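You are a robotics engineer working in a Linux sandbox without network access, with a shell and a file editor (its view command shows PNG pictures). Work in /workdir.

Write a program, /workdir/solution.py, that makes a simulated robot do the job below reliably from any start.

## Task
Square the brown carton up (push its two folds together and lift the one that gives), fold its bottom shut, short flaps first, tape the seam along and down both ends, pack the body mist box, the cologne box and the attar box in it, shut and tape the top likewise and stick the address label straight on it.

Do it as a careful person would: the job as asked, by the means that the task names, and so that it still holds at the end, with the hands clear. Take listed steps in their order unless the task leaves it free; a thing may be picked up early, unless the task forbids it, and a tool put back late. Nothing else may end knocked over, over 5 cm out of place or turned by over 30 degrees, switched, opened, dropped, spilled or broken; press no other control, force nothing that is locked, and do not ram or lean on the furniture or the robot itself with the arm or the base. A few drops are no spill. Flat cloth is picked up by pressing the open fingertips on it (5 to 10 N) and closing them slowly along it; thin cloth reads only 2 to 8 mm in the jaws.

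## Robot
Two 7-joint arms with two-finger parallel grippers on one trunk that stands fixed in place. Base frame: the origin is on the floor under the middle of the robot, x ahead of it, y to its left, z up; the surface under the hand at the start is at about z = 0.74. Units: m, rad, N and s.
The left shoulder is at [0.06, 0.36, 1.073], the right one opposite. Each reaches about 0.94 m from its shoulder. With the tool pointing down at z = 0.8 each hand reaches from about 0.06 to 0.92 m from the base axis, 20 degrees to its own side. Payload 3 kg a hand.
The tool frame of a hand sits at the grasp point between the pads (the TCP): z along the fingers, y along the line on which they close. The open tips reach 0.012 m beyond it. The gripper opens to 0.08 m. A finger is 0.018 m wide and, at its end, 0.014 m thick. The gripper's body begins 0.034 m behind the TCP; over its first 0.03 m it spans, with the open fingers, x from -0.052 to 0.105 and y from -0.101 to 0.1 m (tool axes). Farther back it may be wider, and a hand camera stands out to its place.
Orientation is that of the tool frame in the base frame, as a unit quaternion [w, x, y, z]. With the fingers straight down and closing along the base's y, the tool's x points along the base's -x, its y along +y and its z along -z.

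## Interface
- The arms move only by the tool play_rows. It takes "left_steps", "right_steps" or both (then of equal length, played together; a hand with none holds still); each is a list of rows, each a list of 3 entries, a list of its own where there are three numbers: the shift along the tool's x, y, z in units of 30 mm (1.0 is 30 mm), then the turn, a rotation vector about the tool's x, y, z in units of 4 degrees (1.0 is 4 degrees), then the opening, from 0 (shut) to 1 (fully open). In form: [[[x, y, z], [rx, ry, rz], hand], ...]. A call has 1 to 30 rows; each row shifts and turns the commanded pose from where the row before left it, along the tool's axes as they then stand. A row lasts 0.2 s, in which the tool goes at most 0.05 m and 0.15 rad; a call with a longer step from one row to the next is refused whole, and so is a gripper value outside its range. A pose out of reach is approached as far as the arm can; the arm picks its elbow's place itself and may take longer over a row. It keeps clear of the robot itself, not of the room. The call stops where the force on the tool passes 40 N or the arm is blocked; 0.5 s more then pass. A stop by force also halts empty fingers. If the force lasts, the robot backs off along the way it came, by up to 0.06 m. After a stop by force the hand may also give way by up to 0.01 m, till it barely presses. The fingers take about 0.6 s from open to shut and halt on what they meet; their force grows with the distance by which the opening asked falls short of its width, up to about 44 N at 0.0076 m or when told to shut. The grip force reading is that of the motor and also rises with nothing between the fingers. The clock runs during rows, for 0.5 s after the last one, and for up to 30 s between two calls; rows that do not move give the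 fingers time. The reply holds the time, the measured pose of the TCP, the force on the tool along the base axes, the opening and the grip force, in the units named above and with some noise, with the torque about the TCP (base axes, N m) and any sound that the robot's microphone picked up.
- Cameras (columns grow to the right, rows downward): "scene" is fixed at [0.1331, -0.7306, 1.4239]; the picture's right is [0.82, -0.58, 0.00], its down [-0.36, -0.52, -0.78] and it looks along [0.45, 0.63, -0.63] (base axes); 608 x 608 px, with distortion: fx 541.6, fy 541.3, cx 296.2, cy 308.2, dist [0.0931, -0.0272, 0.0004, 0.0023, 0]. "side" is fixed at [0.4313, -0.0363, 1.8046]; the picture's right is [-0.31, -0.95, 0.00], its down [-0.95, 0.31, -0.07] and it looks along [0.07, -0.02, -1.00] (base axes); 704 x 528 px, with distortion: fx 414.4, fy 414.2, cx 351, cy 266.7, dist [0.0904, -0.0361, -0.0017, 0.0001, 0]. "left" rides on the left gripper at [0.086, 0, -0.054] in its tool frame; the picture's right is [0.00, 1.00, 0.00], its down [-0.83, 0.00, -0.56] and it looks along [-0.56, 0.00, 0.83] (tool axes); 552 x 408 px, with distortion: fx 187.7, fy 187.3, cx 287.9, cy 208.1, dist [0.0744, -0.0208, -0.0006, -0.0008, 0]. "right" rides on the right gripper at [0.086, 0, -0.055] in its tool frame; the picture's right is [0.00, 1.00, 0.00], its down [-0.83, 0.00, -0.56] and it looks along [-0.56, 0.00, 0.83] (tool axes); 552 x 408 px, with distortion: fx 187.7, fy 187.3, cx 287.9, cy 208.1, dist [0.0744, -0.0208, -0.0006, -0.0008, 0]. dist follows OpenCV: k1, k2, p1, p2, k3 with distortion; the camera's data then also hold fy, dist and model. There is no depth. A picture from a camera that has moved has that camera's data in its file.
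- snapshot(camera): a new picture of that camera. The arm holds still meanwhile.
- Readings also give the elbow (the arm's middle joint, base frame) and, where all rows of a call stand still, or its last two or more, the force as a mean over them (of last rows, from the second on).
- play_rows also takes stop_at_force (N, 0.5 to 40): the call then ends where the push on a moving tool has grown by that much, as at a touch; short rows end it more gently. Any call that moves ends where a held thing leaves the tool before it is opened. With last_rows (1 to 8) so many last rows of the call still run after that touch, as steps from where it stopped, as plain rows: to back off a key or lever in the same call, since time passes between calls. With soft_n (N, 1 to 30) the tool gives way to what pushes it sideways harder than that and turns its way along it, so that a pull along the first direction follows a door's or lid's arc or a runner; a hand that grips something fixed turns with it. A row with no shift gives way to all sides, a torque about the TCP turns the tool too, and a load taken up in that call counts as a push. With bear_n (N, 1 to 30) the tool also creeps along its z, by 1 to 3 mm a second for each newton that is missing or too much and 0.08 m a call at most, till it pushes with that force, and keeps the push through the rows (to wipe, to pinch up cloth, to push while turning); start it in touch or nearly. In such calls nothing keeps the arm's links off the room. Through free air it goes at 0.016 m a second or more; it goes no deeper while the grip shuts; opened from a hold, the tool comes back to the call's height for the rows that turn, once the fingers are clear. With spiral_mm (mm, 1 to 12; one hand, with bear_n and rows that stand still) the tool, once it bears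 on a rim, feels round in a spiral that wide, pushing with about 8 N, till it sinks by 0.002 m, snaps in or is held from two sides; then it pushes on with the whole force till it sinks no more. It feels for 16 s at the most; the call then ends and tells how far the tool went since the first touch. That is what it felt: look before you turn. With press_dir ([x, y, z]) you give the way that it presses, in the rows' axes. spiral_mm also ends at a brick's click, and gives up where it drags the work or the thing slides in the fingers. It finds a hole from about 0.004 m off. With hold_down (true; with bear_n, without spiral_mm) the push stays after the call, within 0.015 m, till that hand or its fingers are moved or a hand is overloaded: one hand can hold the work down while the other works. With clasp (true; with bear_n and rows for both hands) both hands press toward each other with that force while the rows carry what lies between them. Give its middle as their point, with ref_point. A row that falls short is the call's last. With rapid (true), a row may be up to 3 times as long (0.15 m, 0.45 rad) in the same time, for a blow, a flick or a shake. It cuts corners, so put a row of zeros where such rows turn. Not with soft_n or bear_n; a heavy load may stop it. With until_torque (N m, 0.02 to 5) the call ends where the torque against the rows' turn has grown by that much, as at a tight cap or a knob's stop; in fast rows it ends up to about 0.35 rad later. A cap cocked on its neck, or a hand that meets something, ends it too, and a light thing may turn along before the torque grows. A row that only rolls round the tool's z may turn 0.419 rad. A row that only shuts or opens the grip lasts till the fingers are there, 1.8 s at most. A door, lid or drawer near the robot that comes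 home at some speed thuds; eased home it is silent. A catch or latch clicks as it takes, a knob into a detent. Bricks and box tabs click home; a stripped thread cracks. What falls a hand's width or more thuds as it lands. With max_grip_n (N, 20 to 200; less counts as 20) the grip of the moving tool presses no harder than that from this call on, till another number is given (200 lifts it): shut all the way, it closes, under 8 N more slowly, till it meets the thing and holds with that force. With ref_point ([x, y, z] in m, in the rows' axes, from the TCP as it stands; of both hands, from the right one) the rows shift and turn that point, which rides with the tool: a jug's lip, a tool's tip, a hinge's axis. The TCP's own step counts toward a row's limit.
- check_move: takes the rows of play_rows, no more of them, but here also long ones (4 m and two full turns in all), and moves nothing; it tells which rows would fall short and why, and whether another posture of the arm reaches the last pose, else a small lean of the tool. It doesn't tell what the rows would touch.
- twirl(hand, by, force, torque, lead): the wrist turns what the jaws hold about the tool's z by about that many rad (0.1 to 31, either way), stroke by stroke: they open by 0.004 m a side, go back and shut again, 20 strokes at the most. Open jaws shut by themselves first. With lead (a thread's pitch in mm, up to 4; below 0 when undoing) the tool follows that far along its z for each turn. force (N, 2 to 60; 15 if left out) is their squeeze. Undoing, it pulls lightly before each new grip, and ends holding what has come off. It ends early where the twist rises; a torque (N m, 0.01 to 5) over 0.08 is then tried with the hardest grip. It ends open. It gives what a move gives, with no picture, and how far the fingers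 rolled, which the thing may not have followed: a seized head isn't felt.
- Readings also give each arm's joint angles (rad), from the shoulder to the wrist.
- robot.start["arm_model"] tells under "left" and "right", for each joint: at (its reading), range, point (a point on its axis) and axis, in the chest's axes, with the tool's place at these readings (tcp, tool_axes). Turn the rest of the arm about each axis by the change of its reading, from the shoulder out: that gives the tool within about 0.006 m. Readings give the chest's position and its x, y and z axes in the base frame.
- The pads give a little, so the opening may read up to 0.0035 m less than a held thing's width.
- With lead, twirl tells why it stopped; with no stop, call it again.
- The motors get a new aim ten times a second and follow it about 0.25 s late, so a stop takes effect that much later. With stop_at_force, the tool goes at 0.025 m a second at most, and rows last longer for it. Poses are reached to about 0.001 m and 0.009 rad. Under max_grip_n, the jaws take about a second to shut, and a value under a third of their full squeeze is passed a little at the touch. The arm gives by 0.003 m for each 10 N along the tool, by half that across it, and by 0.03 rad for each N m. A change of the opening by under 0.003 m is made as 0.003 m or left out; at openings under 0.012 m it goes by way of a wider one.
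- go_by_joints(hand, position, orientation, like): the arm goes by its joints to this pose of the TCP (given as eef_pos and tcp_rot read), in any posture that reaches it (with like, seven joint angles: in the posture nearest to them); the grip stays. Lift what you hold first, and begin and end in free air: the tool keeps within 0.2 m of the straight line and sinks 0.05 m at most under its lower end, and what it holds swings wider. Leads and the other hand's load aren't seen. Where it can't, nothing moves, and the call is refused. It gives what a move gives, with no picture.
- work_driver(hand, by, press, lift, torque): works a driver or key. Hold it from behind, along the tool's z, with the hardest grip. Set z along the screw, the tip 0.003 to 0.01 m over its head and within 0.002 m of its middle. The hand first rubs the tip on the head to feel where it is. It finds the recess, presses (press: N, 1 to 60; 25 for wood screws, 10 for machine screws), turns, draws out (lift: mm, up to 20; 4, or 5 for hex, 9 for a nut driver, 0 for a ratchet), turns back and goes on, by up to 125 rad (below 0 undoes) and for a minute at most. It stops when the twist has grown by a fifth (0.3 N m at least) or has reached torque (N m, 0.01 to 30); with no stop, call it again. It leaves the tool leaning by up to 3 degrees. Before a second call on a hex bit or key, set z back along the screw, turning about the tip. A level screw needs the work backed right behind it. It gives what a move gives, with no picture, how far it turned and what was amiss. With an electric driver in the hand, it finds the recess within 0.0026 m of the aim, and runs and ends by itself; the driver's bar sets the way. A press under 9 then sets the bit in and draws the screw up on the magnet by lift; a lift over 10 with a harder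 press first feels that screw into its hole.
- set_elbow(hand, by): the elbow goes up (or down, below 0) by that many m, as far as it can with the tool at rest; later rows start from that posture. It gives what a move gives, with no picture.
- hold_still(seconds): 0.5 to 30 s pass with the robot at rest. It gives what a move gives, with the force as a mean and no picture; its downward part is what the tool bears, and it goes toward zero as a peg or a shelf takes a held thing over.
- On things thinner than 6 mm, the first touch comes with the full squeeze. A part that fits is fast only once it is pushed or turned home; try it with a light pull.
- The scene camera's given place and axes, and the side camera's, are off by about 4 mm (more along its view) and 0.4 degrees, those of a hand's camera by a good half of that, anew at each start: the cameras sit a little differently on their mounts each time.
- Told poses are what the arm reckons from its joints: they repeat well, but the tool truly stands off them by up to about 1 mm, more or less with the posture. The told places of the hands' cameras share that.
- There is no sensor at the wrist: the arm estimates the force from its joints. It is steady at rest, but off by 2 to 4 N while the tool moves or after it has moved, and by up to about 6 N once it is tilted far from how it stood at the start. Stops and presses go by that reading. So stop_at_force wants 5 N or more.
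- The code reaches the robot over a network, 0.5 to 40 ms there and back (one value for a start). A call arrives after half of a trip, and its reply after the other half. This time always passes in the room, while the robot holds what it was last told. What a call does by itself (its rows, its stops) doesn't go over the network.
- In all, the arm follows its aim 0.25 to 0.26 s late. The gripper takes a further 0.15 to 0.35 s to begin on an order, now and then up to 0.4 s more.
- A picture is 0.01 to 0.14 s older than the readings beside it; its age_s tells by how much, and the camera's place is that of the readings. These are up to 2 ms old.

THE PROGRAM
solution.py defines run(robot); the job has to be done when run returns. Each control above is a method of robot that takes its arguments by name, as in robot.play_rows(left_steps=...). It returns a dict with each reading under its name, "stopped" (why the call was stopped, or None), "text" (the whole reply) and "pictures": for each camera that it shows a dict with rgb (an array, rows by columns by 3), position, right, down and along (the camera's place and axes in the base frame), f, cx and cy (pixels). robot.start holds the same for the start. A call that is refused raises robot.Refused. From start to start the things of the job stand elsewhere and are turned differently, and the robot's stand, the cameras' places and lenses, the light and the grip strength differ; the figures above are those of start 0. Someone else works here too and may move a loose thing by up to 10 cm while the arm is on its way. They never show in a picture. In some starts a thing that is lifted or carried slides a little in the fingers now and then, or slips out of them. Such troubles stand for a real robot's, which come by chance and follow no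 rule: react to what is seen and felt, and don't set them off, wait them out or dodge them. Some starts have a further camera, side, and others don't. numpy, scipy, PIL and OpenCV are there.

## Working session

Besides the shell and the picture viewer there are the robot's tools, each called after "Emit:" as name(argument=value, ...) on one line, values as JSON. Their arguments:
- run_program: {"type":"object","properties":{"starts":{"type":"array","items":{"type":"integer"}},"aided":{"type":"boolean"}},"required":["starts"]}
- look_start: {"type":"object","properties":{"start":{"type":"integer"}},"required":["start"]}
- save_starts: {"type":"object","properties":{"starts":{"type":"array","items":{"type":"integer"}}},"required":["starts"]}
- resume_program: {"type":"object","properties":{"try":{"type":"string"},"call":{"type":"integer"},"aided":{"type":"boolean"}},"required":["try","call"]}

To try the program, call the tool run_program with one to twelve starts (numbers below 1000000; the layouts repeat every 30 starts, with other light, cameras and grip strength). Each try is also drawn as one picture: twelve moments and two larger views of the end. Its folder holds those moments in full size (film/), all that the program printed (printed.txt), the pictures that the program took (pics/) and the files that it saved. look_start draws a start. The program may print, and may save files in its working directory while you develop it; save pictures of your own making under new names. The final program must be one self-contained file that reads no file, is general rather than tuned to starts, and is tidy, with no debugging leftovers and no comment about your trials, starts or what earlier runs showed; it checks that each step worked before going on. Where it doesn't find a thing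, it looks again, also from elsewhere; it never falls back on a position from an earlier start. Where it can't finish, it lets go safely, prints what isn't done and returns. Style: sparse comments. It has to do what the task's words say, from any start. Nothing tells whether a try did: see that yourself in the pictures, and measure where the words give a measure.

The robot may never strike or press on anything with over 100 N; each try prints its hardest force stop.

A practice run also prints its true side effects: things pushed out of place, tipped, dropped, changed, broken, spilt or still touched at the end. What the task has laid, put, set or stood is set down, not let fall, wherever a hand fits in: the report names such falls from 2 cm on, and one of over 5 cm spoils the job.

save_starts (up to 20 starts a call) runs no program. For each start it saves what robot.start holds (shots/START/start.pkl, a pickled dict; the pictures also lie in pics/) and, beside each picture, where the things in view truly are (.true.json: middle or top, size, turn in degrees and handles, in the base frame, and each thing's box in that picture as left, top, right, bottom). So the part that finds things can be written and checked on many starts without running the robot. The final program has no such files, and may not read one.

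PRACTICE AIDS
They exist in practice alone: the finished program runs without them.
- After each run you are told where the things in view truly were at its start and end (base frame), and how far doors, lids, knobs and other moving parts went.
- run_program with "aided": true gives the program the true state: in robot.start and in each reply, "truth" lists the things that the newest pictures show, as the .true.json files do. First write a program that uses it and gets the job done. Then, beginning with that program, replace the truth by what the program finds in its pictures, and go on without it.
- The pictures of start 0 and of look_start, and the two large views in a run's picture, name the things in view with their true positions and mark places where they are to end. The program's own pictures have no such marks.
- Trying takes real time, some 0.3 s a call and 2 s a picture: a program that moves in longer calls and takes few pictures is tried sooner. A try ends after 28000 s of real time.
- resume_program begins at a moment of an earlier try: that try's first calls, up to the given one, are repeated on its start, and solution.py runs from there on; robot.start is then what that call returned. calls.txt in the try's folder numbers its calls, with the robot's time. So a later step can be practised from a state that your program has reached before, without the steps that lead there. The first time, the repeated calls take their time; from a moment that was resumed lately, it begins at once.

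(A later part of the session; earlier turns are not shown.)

```bash
cd /workdir; wc src/*; cat src/b_kin.py
```

```text
   127    373   2789 src/a_base.py
   104    656   5213 src/b_kin.py
   188   1171   9516 src/c_arms.py
   115    929   7784 src/dev.py
   196   1407   9208 src/e_poses.py
   192   1278  10220 src/f_cam.py
    91    611   4949 src/g_looks.py
   328   2201  18048 src/h_scene.py
    53    445   3769 src/i_keys.py
   779   4104  39243 src/j_job.py
  2173  13175 110739 total


# ---------------------------------------------------------------- reach and clearance

EASY = vec(0.2, 0.0, 0.2, 2.2, 0.0, 1.2, -0.8)
EASE = vec(0.5, 0.5, 0.5, 0.25, 0.15, 0.25, 0)
GIRTH = 0.118


class Chain:
    """One arm's joints, from the model that the robot tells. Works on many poses at once."""

    def __init__(self, model, chest):
        self.at = np.array(model["at"])
        self.low, self.high = np.array(model["range"]).T
        self.points = np.array(model["point"]) + chest
        self.axes = np.array([unit(a) for a in model["axis"]])
        self.tool = pose(np.add(model["tcp"], chest), Rotation.from_matrix(np.array(model["tool_axes"]).T).as_matrix())

    def forward(self, joints):
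        """The tool's places and axes, and each joint's point and axis."""
        r, p = np.tile(np.eye(3), (len(joints), 1, 1)), np.zeros((len(joints), 3))
        points, directions = [], []
        for point, axis, angles in zip(self.points, self.axes, (joints - self.at).T):
            points.append(r @ point + p)
            directions.append(r @ axis)
            r = r @ Rotation.from_rotvec(np.outer(angles, axis)).as_matrix()
            p = points[-1] - r @ point
        return r @ self.tool[:3, 3] + p, r @ self.tool[:3, :3], np.stack(points, 1), np.stack(directions, 1)

    def postures(self, goals, near=None):
        """Joint angles for the poses, comfortable or near to given ones, and their margins (below 0: out of reach)."""
        goals = np.reshape(goals, (-1, 4, 4))
        q = np.tile(EASY, (len(goals), 1)) if near is None else np.array(near)
        for k in range(24):
            p, r, points, directions = self.forward(q)
            error = np.hstack([goals[:, :3, 3] - p, np.cross(r[:, :, 2], goals[:, :3, 2])])
            columns = np.concatenate([np.cross(directions, p[:, None] - points), directions], 2)
            free = (EASY - q) * EASE * (k < 18 and near is None)
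            wanted = error - np.einsum("nji,nj->ni", columns, free)
            weights = np.linalg.solve(columns.transpose(0, 2, 1) @ columns + 1e-3 * np.eye(6), wanted[..., None])
            step = (columns @ weights)[..., 0] + free
            q += step / np.maximum(1, np.abs(step).max(1, keepdims=True) / 0.4)
            q[:, :6] = np.clip(q, self.low, self.high)[:, :6]
        p, r, _, directions = self.forward(q)
        sine = (np.cross(r[:, :, 0], goals[:, :3, 0]) * directions[:, 6]).sum(1)
        twist = np.arctan2(sine, (r[:, :, 0] * goals[:, :3, 0]).sum(1))
        q[:, 6] = EASY[6] + wrap(q[:, 6] + twist - EASY[6], 2 * math.pi)
        bent = np.minimum(q[:, 3] - 0.8, q[:, 5] + 0.15)
        margin = np.minimum((np.minimum(q - self.low, self.high - q) * (1, 1, 1, 1.3, 1, 1, 1)).min(1), bent)
        return q, margin - 10 * np.linalg.norm(error, axis=1)

    def within_reach(self, poses):
        """The poses, moved toward or away from the shoulder where the elbow could not stretch or bend enough."""
        poses = np.array(poses)
        for _ in range(12):
            elbows = self.postures(poses)[0][:, 3]
            steps = 0.01 * (elbows > self.high[3] - 0.01) - 0.015 * (elbows < 0.8)
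            if not steps.any():
                break
            for t, step in zip(poses, steps):
                t[:2, 3] += step * unit((apply(t, -0.21 * Z) - self.points[1])[:2])
        return poses

    def links(self, joints):
        """Points inside the hand (the first four), the wrist, the forearm and the elbow, all about GIRTH thick."""
        p, r, points, directions = self.forward(joints)
        wrist, along = points[:, 5], directions[:, 4]
        forearm = along * ((points[:, 3] - wrist) * along).sum(1, keepdims=True)
        hand = [p + r @ (0, y, z) for y, z in ((-0.04, -0.1), (0.04, -0.1), (0, -0.17), (0, -0.235))]
        arm = [wrist + forearm * part + directions[:, 5] * aside
               for part, aside in ((0, 0), (0, 0.07), (0.2, 0.06), (0.4, 0.035), (0.6, 0), (0.8, 0))]
        return np.stack(hand + arm + [points[:, 3] + directions[:, 3] * aside for aside in (-0.055, 0, 0.055)], 1)


def grid(*ticks):
    return np.array(list(itertools.product(*ticks)), float)


def balls(points, radius):
    return np.column_stack([points, np.full(len(points), radius)])


def moved(frames, shape):
    return np.vstack([np.column_stack([apply(t, shape[:, :3]), shape[:, 3]]) for t in np.reshape(frames, (-1, 4, 4))])


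def hand_shape(opening):
    finger = opening / 2 + 0.007
    return np.vstack([
        balls(grid([0], [-finger, finger], [0.004, -0.012, -0.028]), 0.01),
        balls(grid([-0.011, 0.011], np.linspace(-0.091, 0.091, 11), [-0.044]), 0.01),
        balls(grid([0], np.linspace(-0.075, 0.075, 5), [-0.075]), 0.028),
        balls([(-0.034, 0, -0.064), (0.097, 0, -0.067)], 0.024),
        balls(grid([0], [0], [-0.14, -0.21]), 0.065)])


def clearance(shape, blocks):
    """The least distance between balls and blocks, each given as its middle's pose and its half size."""
    least = 1.0
    for frame, half in blocks:
        q = np.abs(apply(inv(frame), shape[:, :3])) - half
        least = min(least, (np.linalg.norm(np.maximum(q, 0), axis=1) + np.minimum(q.max(1), 0) - shape[:, 3]).min())
    return least
```

```bash
cd /workdir; cat src/a_base.py src/c_arms.py src/e_poses.py src/i_keys.py
```

```text
"""Squares up, tapes, packs and labels a carton with two arms, by what the two hand cameras see."""
import contextlib
import functools
import itertools
import math

import cv2
import numpy as np
from scipy import ndimage
from scipy.spatial.transform import Rotation

L, R = HANDS = "left", "right"
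SIDE = {L: 1, R: -1}
X, Y, Z = np.eye(3)
rad, deg = math.radians, math.degrees


class Failed(Exception):
    pass


# ---------------------------------------------------------------- geometry

def sin(degrees):
    return math.sin(rad(degrees))


def cos(degrees):
    return math.cos(rad(degrees))


def vec(*a):
    return np.array(a, float)


def unit(v):
    v = np.asarray(v, float)
    return v / np.linalg.norm(v)


def wrap(a, period=360.0):
    return (a + period / 2) % period - period / 2


def rot(axis, degrees):
    return Rotation.from_rotvec(unit(axis) * rad(degrees)).as_matrix()


def pose(p=(0, 0, 0), r=None):
    t = np.eye(4)
    t[:3, 3] = p
    if r is not None:
        t[:3, :3] = r
    return t


def shift(x=0.0, y=0.0, z=0.0):
    return pose((x, y, z))


def above(t, height):
    return shift(z=height) @ t


def at_height(t, z):
    return above(t, z - t[2, 3])


def turn(axis, degrees, about=(0, 0, 0)):
    r = rot(axis, degrees)
    return pose(np.asarray(about, float) - r @ np.asarray(about, float), r)


def flat_pose(x, y, z, yaw):
    return pose((x, y, z), rot(Z, yaw))


def inv(t):
    return pose(-t[:3, :3].T @ t[:3, 3], t[:3, :3].T)


def apply(t, p):
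    return np.asarray(p, float) @ t[:3, :3].T + t[:3, 3]


def yaw_of(t):
    return deg(math.atan2(t[1, 0], t[0, 0]))


def axes(z, x):
    z = unit(z)
    x = unit(np.asarray(x, float) - np.dot(x, z) * z)
    return np.column_stack([x, np.cross(z, x), z])


def turn_between(a, b):
    return Rotation.from_matrix(a[:3, :3].T @ b[:3, :3]).as_rotvec()


def blend(a, b, f):
    r = a[:3, :3] @ Rotation.from_rotvec(turn_between(a, b) * f).as_matrix()
    return pose(a[:3, 3] + (b[:3, 3] - a[:3, 3]) * f, r)


def gap(a, b):
    return np.linalg.norm(a[:3, 3] - b[:3, 3]), np.linalg.norm(turn_between(a, b))


def alike(a, b, distance, degrees):
    return gap(a, b)[0] < distance and abs(wrap(yaw_of(a) - yaw_of(b), 180)) < degrees


def down(yaw):
    """Fingers down; at yaw 0 the camera is on the robot's side of them."""
    return rot(Z, yaw) @ axes(-Z, -X)


def leaning(about_x, about_y, yaw):
    return Rotation.from_rotvec(np.radians([about_x, about_y, 0])).as_matrix() @ down(yaw)


def lean_and_yaw(t, near):
    axis = np.cross(-Z, t[:3, 2])
    size = np.linalg.norm(axis)
    lean = axis[:2] / max(size, 1e-9) * deg(math.atan2(size, -t[2, 2]))
    upright = (leaning(*lean, 0) @ down(0).T).T @ t[:3, :3]
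    return np.append(lean, near + wrap(yaw_of(upright) + 180 - near))


# ---------------------------------------------------------------- arms

HIGH = 1.05


class Arms:
    """Turns poses in the base frame into rows and keeps track of what was commanded."""

    def __init__(self, robot):
        self.robot = robot
        self.last = robot.start
        self.chains = {h: Chain(robot.start["arm_model"][h], robot.start["chest position"]) for h in HANDS}
        self.aim = {h: self.measured(h) for h in HANDS}
        self.opening = {h: min(0.08, self.width(h)) for h in HANDS}
        self.agreed = {h: 4 for h in HANDS}
        self.heard = ""

    def measured(self, hand):
        w, x, y, z = self.last[hand + "_tcp_rot"]
        return pose(self.last[hand + "_eef_pos"], Rotation.from_quat([x, y, z, w]).as_matrix())

    def width(self, hand):
        return self.last[hand + "_grip_width"]

    def squeeze(self, hand):
        return self.last[hand + "_finger_force"]

    def force(self, hand):
        return np.array(self.last[hand + "_wrist_force"])

    def joints(self, hand):
        return np.array(self.last[hand + "_joint angles"])

    def play(self, steps, **options):
        """steps: for each hand a list of (pose, opening), one for each row."""
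        count = len(next(iter(steps.values())))
        size = math.ceil(count / math.ceil(count / 30))
        for first in range(0, count, size):
            rows = {}
            for hand, path in steps.items():
                at, rows[hand + "_steps"] = self.aim[hand], []
                for t, opening in path[first:first + size]:
                    move = at[:3, :3].T @ (t[:3, 3] - at[:3, 3]) / 0.03
                    spin = np.degrees(turn_between(at, t)) / 4
                    rows[hand + "_steps"].append([move.tolist(), spin.tolist(), min(1.0, float(opening) / 0.08)])
                    at = t
                self.aim[hand], self.opening[hand] = at, opening
            try:
                self.last = self.robot.play_rows(**rows, **options)
            except self.robot.Refused as why:
                self.last = {**self.last, "stopped": str(why), "text": ""}
            self.heard += " ".join(line for line in self.last["text"].splitlines() if line.startswith("heard"))
            self.check(steps)

    def check(self, hands):
        why = self.last["stopped"]
        astray = any(d > 0.02 or a > 0.15 for d, a in (gap(self.aim[h], self.measured(h)) for h in hands))
        if not why and (astray or "out of reach" in self.last["text"]):
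            why = "a pose was out of reach"
        if why:
            self.aim.update({h: self.measured(h) for h in hands})
            self.agreed.update({h: 0 for h in hands})
            raise Failed(why)

    def move(self, left=None, right=None, speed=0.22, spin=0.7, grip=None, rest=0, **options):
        """Goes through one pose or a list of poses with either hand or both in step."""
        paths = {h: np.reshape(p, (-1, 4, 4)) for h, p in ((L, left), (R, right)) if p is not None}
        opening = {h: self.opening[h] if grip is None else grip for h in paths}
        at = {h: self.aim[h] for h in paths}
        steps = {h: [] for h in paths}
        for k in range(max(map(len, paths.values()))):
            to = {h: p[min(k, len(p) - 1)] for h, p in paths.items()}
            seconds = max(max(d / speed, a / spin) for d, a in (gap(at[h], to[h]) for h in paths))
            count = max(1, math.ceil(seconds / 0.2 - 1e-6))
            for h in paths:
                steps[h] += [(blend(at[h], to[h], (i + 1) / count), opening[h]) for i in range(count)]
            at = to
        for h in paths:
            steps[h] += steps[h][-1:] * rest
        self.play(steps, **options)

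    def both(self, pairs, **options):
        self.move(*np.swapaxes(np.reshape(pairs, (-1, 2, 4, 4)), 0, 1), **options)

    def feel(self, force, **goals):
        """Goes slowly and stops at a touch of that force. True if it did."""
        try:
            self.move(**goals, speed=0.024, stop_at_force=force)
        except Failed:
            return True
        return False

    def swing(self, hand, goal):
        """A straight way to the goal that turns the wrist the way round that keeps it within its range."""
        at, chain = self.aim[hand], self.chains[hand]
        start = lean_and_yaw(at, 0)
        end = lean_and_yaw(goal, start[2])
        ways = [[pose(at[:3, 3] + (goal[:3, 3] - at[:3, 3]) * f, leaning(*(start + (e - start) * f)))
                 for f in np.linspace(0, 1, 9)] for e in (end, end - Z * math.copysign(360, end[2] - start[2]))]
        twists = np.unwrap(chain.postures(ways)[0][:, 6].reshape(2, -1))
        twists = twists[:, -1] - twists[:, 0] + self.joints(hand)[6]
        return ways[np.abs(twists - EASY[6]).argmin()]

    def travel(self, left=None, right=None, heights=None, speed=0.22, spin=0.7, **options):
        """Goes through free air, where the measured pose shows how far the commanded one has crept."""
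        ways = {h: self.swing(h, goal) for h, goal in ((L, left), (R, right)) if goal is not None}
        if heights is not None:
            ways = {h: list(map(at_height, way, heights)) for h, way in ways.items()}
        ways = {h: [self.aim[h], *self.chains[h].within_reach(way[1:])] for h, way in ways.items()}
        seconds = np.max([vec(*map(gap, way, way[1:])) / (speed, spin) for way in ways.values()], (0, 2))
        times = np.cumsum([0, *seconds + 1e-5])
        stages = np.interp(np.linspace(0, times[-1], math.ceil(times[-1] / 0.2) + 1), times, range(9))[1:] - 1e-9
        self.move(**{h: [blend(way[int(s)], way[int(s) + 1], s % 1) for s in stages] for h, way in ways.items()},
                  speed=speed * 1.02, spin=spin * 1.02, **options)
        for hand in ways:
            if self.width(hand) > 0.03 or not self.agreed[hand]:
                self.agreed[hand] += 1
                self.aim[hand] = blend(self.aim[hand], self.measured(hand), 1 / min(5, self.agreed[hand]))
            self.unwind(hand)

    def rise(self, *hands, level=HIGH, speed=0.18):
        low = {h: at_height(self.aim[h], level) for h in hands if self.aim[h][2, 3] < level - 0.01}
        if low:
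            self.move(**{h: self.chains[h].within_reach([blend(self.aim[h], t, 0.5), t]) for h, t in low.items()},
                      speed=speed)

    def reach(self, left=None, right=None, level=HIGH, **options):
        """Goes up, across and down to the poses, slowly at the end."""
        goals = {h: t for h, t in ((L, left), (R, right)) if t is not None}
        self.rise(*goals, level=level)
        for hand in goals:
            self.unwind(hand, beyond=0.7)
        self.travel(**{h: above(t, max(0, level - t[2, 3])) for h, t in goals.items()}, **options)
        self.sink(max(level - t[2, 3] for t in goals.values()), **goals)

    def sink(self, drop, **goals):
        if drop > 0:
            heights = [z for z in (0.035, 0.02, 0.01) if z < drop] + [0]
            self.move(**{h: [blend(t, self.aim[h], z / drop) for z in heights] for h, t in goals.items()}, speed=0.15)

    def rest(self, *hands):
        aside = 0.33 + max([0] + [-SIDE[h] * self.aim[h][1, 3] for h in HANDS if h not in hands])
        self.reach(**{h: pose((0.48, SIDE[h] * aside, 1.1), down(-45 * SIDE[h])) for h in hands})
        for hand in hands:
            self.unwind(hand, freely=True)

    def grip(self, hands, opening, force=200):
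        self.move(**{h: self.aim[h] for h in hands}, grip=opening, rest=5, max_grip_n=force)

    def press(self, starts, towards, force, give, reach=0.012, first=0.0):
        """From poses just clear of a thing, the hands go on until each pushes with that force. Returns how far.

        give is how far a hand yields for each newton; the first step is `first` longer.
        """
        self.move(**starts, speed=0.05, rest=2)
        idle = {h: self.force(h) for h in starts}
        depth = {h: first + 0.6 * force * give for h in starts}
        for _ in range(10):
            self.move(**{h: pose(towards[h] * depth[h]) @ starts[h] for h in starts}, speed=0.015, rest=2)
            missing = {h: force - (idle[h] - self.force(h)) @ towards[h] for h in starts}
            if all(-0.5 * force < m < 0.2 * force for m in missing.values()):
                break
            depth = {h: depth[h] + 0.8 * missing[h] * give for h in starts}
            if max(depth.values()) > first + force * give + reach:
                raise Failed("a hand met nothing where it was to press")
        return depth

    def unwind(self, hand, beyond=0.25, freely=False):
        """Brings a twisted arm back to its comfortable posture; unless freely, in steps that hardly move the hand."""
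        t, chain, now = self.aim[hand], self.chains[hand], self.joints(hand)
        easy = chain.postures(t)[0][0]
        twist = np.abs(easy - now).max()
        if twist <= beyond:
            return
        count = round(twist / 0.5)
        way, margins = chain.postures([t] * (count + 1), np.linspace(now, easy, count + 1))
        if np.abs(np.diff(way, axis=0)).max() > 0.9 or margins[1:].min() < 0:
            way = [now, easy] if freely else []
        x, y, z, w = Rotation.from_matrix(t[:3, :3]).as_quat()
        for joints in way[1:]:
            try:
                self.last = self.robot.go_by_joints(hand=hand, position=t[:3, 3].tolist(), orientation=[w, x, y, z],
                                                    like=joints.tolist())
            except self.robot.Refused:
                return
            self.check([hand])


# ---------------------------------------------------------------- the things, and how the hands meet them
# The standing carton's frame has x along the seam, toward where the tape ends, and lies at the height of its rim.
# A pair holds the left and the right hand's pose.

TABLE = 0.74
CARD, FLAP = 0.0035, 0.0705
INNER = vec(0.1, 0.07, 0)
OUTER = INNER + CARD
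SIDES = -X, X, -Y, Y
UPENDED, UPRIGHT = TABLE + 0.168, TABLE + 0.1
SHUT = 0.0055
TIP = 0.012
FLAT = vec(0.1685, 0.122, 0)
BOX = vec(0.05, 0.026, 0.018)
LABEL = vec(0.038, 0.04, 0)
FEEDER = 0.075
GUN = "tape gun"
HANDLE = vec(-0.088, -0.0178, 0.0303)
HUB = vec(0.0356, 0.0093, 0.054)
ROLLER = vec(0.1363, -0.0485, 0.029)
GUN_GRIP = pose((-0.04, -0.0175, 0.029), down(0))
GUN_SHAPE = np.vstack([balls(np.linspace((-0.14, -0.0175, 0.029), (-0.03, -0.0175, 0.029), 6), 0.017),
                       balls([HUB + (0.03 * cos(a), 0.03 * sin(a), -0.025) for a in range(0, 360, 45)], 0.032),
                       balls(np.linspace((0.02, -0.04, 0.029), (0.13, -0.04, 0.029), 4), 0.029)])
BOX_SHAPE = balls(grid([-0.032, 0, 0.032], [-0.008, 0.008], [0.018]), 0.021)
LABEL_GRIP = pose((0.032, -0.031, FEEDER), axes((-cos(38), 0, -sin(38)), -Y))


def rectangle(half, z):
    return vec((-1, -1, 0), (1, -1, 0), (1, 1, 0), (-1, 1, 0)) * half + Z * z


def hoops(*outlines):
    return balls(np.vstack([np.linspace(c, np.roll(c, -1, 0), 9).reshape(-1, 3) for c in outlines]), 0)


def carton_shape(rim):
    return hoops(*(rectangle(OUTER, z) for z in (TABLE - rim + 0.02, TABLE - rim + 0.07, FLAP)))


def on_flap(out, angle, along, off=0.0):
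    """A point on the flap at the side `out`, folded in by that angle, `off` its inner face."""
    hinge = out * INNER + Z * CARD * abs(out[1])
    return hinge + (Z * cos(angle) - out * sin(angle)) * along + (out * cos(angle) + Z * sin(angle)) * off


def tips_at(point, out, tilt):
    """The hand leans toward `out` by tilt, with its camera on that side."""
    return pose(point, axes(-Z * cos(tilt) - out * sin(tilt), out * cos(tilt) - Z * sin(tilt))) @ shift(z=-TIP)


def corners_at(point, out, tilt):
    """The leading corners of both fingertips at a point."""
    return tips_at(point, out, tilt) @ shift(0.009 if tilt <= 90 else -0.009)


def dragging(height):
    return vec(*(tips_at(out * 0.115 + Z * height, out, 0) for out in (-X, X)))


def at_folds(gap_width):
    return vec(corners_at(vec(-0.166 - gap_width, 0, 0.0035), -X, 8),
               corners_at(vec(0.165 + gap_width, 0, 0.0068), X, 16))


def lifting_fold(angle):
    return vec(at_folds(0)[0], corners_at(vec(0.03 + 0.135 * cos(angle), 0, 0.004 + 0.14 * sin(angle)), X, 20))


def between_folds(angle, tilts=(90, 90), gap_width=0.0):
    """The hands at the two folds of the carton, which is open by that angle, in the frame of the line between them."""
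    half = math.hypot(0.1 + 0.07 * cos(angle), 0.07 * sin(angle)) + gap_width
    return vec(*(corners_at(out * half, out, tilt) for out, tilt in zip((-X, X), tilts)))


def pushing(inside, height, tilt=0):
    """The back of one finger of each open hand on a short flap, the other finger outside the wall."""
    hand = turn(X, -tilt) @ pose(Z * TIP, axes(-Z, -Y))
    return vec(*(pose(out * (INNER[0] - inside + 0.056) + (0, -0.03 * sin(tilt), height + 0.009 * sin(tilt))) @ hand
                 for out in (-X, X)))


def pinching(height):
    return vec(*(tips_at(vec(0.05, 0.072, 0) * s + Z * (0.044 + height), X * s, 15) for s in (-1, 1)))


def hugging(gap_width):
    return vec(*(corners_at(out * (OUTER[1] + gap_width) - Z * 0.02, out, 25) for out in (-Y, Y)))


def on_edge(out, angle):
    tilt = np.interp(angle, (-30, 0, 56, 90), (50, 45, 42, 27)) + 5 * out[1]
    return tips_at(on_flap(out, angle, FLAP, CARD), out, tilt)


def splaying(axis, angle):
    tilt = np.interp(angle, (-100, -50, 16), (-10, 0, 30 if axis[1] else 10))
    return vec(*(tips_at(on_flap(out, angle, 0.058, -0.009 * abs(cos(angle + tilt))), out, tilt)
                 for out in (-axis, axis)))


def raising(angle):
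    return vec(*(corners_at(on_flap(out, angle, FLAP, CARD) - Z * 0.014, out, tilt)
                 for out, tilt in ((-Y, 0), (Y, 22))))


def clasping(gap_width, tilt):
    """The open fingers astride two opposite upright edges, in the frame of the line between them."""
    return vec(*(corners_at(out * (0.1106 + gap_width) + Z * math.copysign(0.009, 90 - tilt), out, tilt)
                 for out in (-X, X)))


def rolling(along, height, facing, slope, depth=0.0):
    """The hand with the gun, whose roller is pressed `depth` into a point of the seam's plane."""
    centre = vec(along, 0, SHUT + height) + vec(cos(facing), 0, sin(facing)) * (depth - 0.0155)
    return pose(centre, axes(Y, vec(cos(slope), 0, sin(slope)))) @ pose(-ROLLER) @ GUN_GRIP


def lifting(place, grip, squeeze):
    """The hand's way up with a thing. The gun would droop in weak fingers, so these first tip it up on its edge."""
    roll = deg(math.acos(np.clip(squeeze / 30, 0.6, 1))) * (grip is GUN_GRIP)
    yaw = np.clip(-15 - yaw_of(place), -45, 0) * roll / 50
    return [above(place @ turn(Z, yaw * part) @ turn(X, roll * part, -0.06 * Y) @ grip, z)
            for part, z in [(0.25, 0), (0.5, 0), (0.8, 0)] * (roll > 0) + [(1, 0.02)]]


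def fetching(place, goal, camera, lean):
    """The hand's way with the fallen gun, from a grip with the camera toward that end until it lies right side up.

    A gun on its edge is tipped over where it is. An upturned one hangs by its handle's end and is drawn over its nose.
    """
    side = round(place[2, 2])
    grip = pose(HANDLE + X * (0.048 if side > 0 else -0.045), axes(-Z * (side or 1), camera))
    if side > 0:
        grip = above(grip, 0.02 * sin(lean)) @ turn(Y, lean)
        way = [above(goal @ grip, z) for z in (0.24, 0.05, 0.02, 0)]
    elif side == 0:
        end, along = apply(place, grip[:3, 3]), unit(np.cross(place[:3, 2], Z))
        grip = pose(end + Z * 0.007, axes(-Z, along * camera[0]))
        return [above(turn(along, roll, vec(*end[:2], TABLE)) @ grip, z)
                for roll, z in ((0, 0), (0, 0.03), (42, 0.055), (42, 0.045))]
    else:
        arc = [(0, 0, 0.09), (0, 40, 0.01), *((angle, 40 * cos(angle), 0) for angle in range(10, 81, 10)), (84.4, 0, 0)]
        way = [goal @ pose((0.225 - 0.36 * sin(angle), HANDLE[1], 0.295 * cos(angle) + z),
                           rot(Y, -tilt) @ axes(-Z, -camera))
               for angle, tilt, z in arc]
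    return [place @ grip, *way]


def drawing(name, place, out):
    """The way of the fingertips, just over the top of a box or of the gun's roll, as they draw it toward `out`."""
    top, tilt = apply(place, Z * 2 * BOX[2]), 35
    if name == GUN:
        top, tilt = apply(place, HUB - Z * 0.025) + Z * (0.029 if round(place[2, 2]) else 0.056), 25
    return vec(*(tips_at(top + Z * 0.01 + out * by, out, tilt) for by in (-0.003, 0.05, 0.1)))


def box_grip(offset=0.036, roll=0, pitch=0):
    return shift(offset, 0, 0.034) @ turn(X, roll) @ turn(Y, pitch) @ pose(r=axes(-Z, X))


def box_in(along, roll, pitch, floor):
    """A box lies across the carton with one end just over the floor: the hand does not fit in any deeper."""
    box = pose(r=Rotation.from_rotvec(np.radians([-pitch, roll, 0])).as_matrix() @ rot(Z, -90))
    corner = min(rectangle(BOX, 0), key=lambda c: apply(box, c)[2])
    low, hand = apply(box, corner), box @ box_grip()
    return shift(along + corner[1] - low[0], -0.028 - hand[1, 3], TABLE - UPRIGHT + floor - low[2]) @ hand


def labelling(height, back=0.0):
    return pose((0.031, -0.005, SHUT + height), axes((0, -cos(18), -sin(18)), X)) @ shift(z=-0.07 - back)


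FOLD_LINE = shift(z=-0.0455) @ turn(Z, 38) @ turn(X, -90)
OVERBEND = 134
ON_SHORT_FLAPS = pose((0, -0.035, 0.0075), axes(-Z, -Y))
OVER_NEAR_FLAP = shift(0, -0.04, 0.092) @ ON_SHORT_FLAPS
ON_SEAM = pose((0.03, 0, SHUT + 0.0023), axes(-Z, X - Y)) @ turn(Y, -15) @ shift(z=-TIP)
BESIDE_SEAM = tips_at(vec(0, -0.053, SHUT + 0.005), -Y, 36)
ON_LABEL = tips_at(vec(0, 0.013, SHUT + 0.004), -Y, 25)
LABEL_HELD = inv(pose(r=axes(-X, -Y))) @ turn(X, -8) @ turn(Y, -9) @ flat_pose(-0.033, 0.033, 0, -3.5)
LABEL_PLACE = flat_pose(0, 0.033, SHUT, 90)
BOX_PLACES = box_in(0.063, -18, 21, 0.008), box_in(-0.063, 18, 21, 0.008), box_in(0, 0, 25, 0.007)
# The roller's way: along the seam, height over the top, the direction in which it presses, the gun's slope.
UP_FIRST_END = [(-0.1035, height, 0, -70) for height in (-0.044, -0.026, -0.007)]
ONTO_SEAM = [(-0.0955, 0, -90, -72), (-0.08, 0, -90, -76), (-0.06, 0, -90, -80)]
ALONG_SEAM = [(-0.025, 0, -90, -92), (0.01, 0, -90, -103), (0.045, 0, -90, -115), (0.075, 0, -90, -127)]
SEAM_END = 0.099, 0, -90, -138
DOWN_SECOND_END = [(0.1035, height, -180, -142) for height in (-0.009, -0.026, -0.043)]
ROUND_FIRST_EDGE = [(*UP_FIRST_END[-1], 0.006), (-0.1035, 0, -30, -70, 0.008), (-0.1035, 0, -70, -70, 0.011),
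                    (*ONTO_SEAM[0], 0.011)]
ROUND_SECOND_EDGE = [(0.102, 0, -90, -140, 0.003), (0.1035, 0, -135, -142, 0.006), (0.1035, 0, -180, -142, 0.008),
                     (*DOWN_SECOND_END[0], 0.007)]
CUTTING = [(0.1035, -0.043, -180, slope) for slope in range(-136, -116, 3)]


# ---------------------------------------------------------------- what each stage asks of the arms
# A key holds, for one hand or both, a pose in the carton's frame and the shape of the hand with its load.

def pair_keys(opening, *pairs):
    return [{hand: (t, hand_shape(opening)) for hand, t in zip(HANDS, pair)} for pair in pairs]


def room_for(frame, keys):
    return np.vstack([moved(frame @ t, shape) for key in keys for t, shape in key.values()])


# The line between two opposite upright edges, about which the carton is turned over: before and after.
DIAGONAL = shift(z=-0.051) @ turn(Z, 31.75)
TURNED_DIAGONAL = shift(z=-0.041) @ turn(Z, -31.75) @ turn(X, 180)
WITH_GUN = np.vstack([hand_shape(0.02), moved(inv(GUN_GRIP), GUN_SHAPE)])
WITH_BOX = np.vstack([hand_shape(0.05), balls(grid(np.linspace(-0.06, 0.06, 5), [0], [0.012]), 0.035)])
FLAT_SHAPE = hoops(rectangle(FLAT, 0.005), rectangle(FLAT * 0.6, 0.005))
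RISING_SHAPE = hoops(*(rectangle(FLAT, z) for z in (0.005, 0.04, FEEDER)))
OVERBENT_SHAPE = hoops(*(apply(turn(Z, 38), vec((-0.075, 0, z), (0.073, -0.145, z), (0.075, 0, z), (-0.073, 0.145, z)))
                         for z in (-0.15, -0.093, FLAP)))
SPLAYED_SHAPE = np.vstack([carton_shape(UPRIGHT), hoops(*(rectangle(OUTER + out * FLAP, 0) for out in (X, Y)))])
DRAGGING = pair_keys(0.07, dragging(0.005), dragging(0.1))
SQUEEZING = pair_keys(0.05, at_folds(0.014), above(at_folds(0.014), 0.1), lifting_fold(25))
ERECTING = pair_keys(0.05, FOLD_LINE @ between_folds(OVERBEND), FOLD_LINE @ between_folds(60, gap_width=0.02))
CARRYING = pair_keys(0.06, pinching(0))
FOLDING = pair_keys(0.08, pushing(-0.02, 0.045), pushing(0.024, -0.024))
SHUTTING = pair_keys(0.08, (ON_SHORT_FLAPS, on_edge(Y, -10)), (ON_SHORT_FLAPS, on_edge(Y, 56)),
                     (OVER_NEAR_FLAP, on_edge(Y, 56)), (on_edge(-Y, -15), on_edge(Y, 56)),
                     (on_edge(-Y, 28), on_edge(Y, 88))) + [
    {L: (left, hand_shape(0.08)), R: (rolling(*point), WITH_GUN)}
    for left, point in ((ON_SEAM, (*UP_FIRST_END[0][:3], -65, -0.02)), (ON_SEAM, UP_FIRST_END[0]),
                        (ON_SEAM, ONTO_SEAM[-1]), (BESIDE_SEAM, DOWN_SECOND_END[-1]),
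                        (BESIDE_SEAM, (*CUTTING[2], -0.03)))]
LIFTING = pair_keys(0.036, *(DIAGONAL @ clasping(width, 76) for width in (0, 0.025)))
LOWERING = pair_keys(0.036, *(TURNED_DIAGONAL @ clasping(width, 104) for width in (0, 0.025)))
PACKING = pair_keys(0.04, *(splaying(axis, angle) for axis in (X, Y) for angle in (16, -90)), pushing(-0.08, 0.02, 20),
                    pushing(0.024, -0.02, 20), raising(-65), raising(15)) + [
    {L: (t, hand_shape(0.06))} for t in BOX_PLACES] + CARRYING
LABELLING = pair_keys(0.03, (ON_LABEL, labelling(0)), (ON_LABEL, labelling(0, 0.04)))
AT_GUN = [{R: (shift(z=-back), hand_shape(0.06))} for back in (0, 0.06)]
AT_BOX = [{L: (shift(z=-back), hand_shape(0.07))} for back in (0, 0.06, 0.12, 0.25)]
# For each stage: the height of the rim, the yaws to choose from, the keys, and the carton's shape.
STAGES = {"erect": (UPENDED, range(-144, -111, 8), ERECTING + FOLDING + CARRYING, OVERBENT_SHAPE),
          "bottom": (UPENDED, range(-200, -111, 8), SHUTTING + CARRYING, carton_shape(UPENDED)),
          "turned": (UPRIGHT, range(-84, -51, 8), LOWERING + CARRYING, carton_shape(UPRIGHT)),
          "pack": (UPRIGHT, range(-152, -95, 8), PACKING, SPLAYED_SHAPE),
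          "top": (UPRIGHT, range(-200, -111, 8), SHUTTING + LABELLING + CARRYING, carton_shape(UPRIGHT))}
SPLAYED = -50, -50, -40, -40
PACKING_GRIPS = vec(*(turn(Z, yaw) @ box_grip() for yaw in (0, 180)))
PARKING_GRIPS = vec(*(turn(Z, yaw) @ box_grip(offset, roll, pitch)
                      for pitch, offset, roll, yaw in grid((0, -25, 25), (0, 0.03, -0.03), (0, 15, -15), (0, 180))))
```

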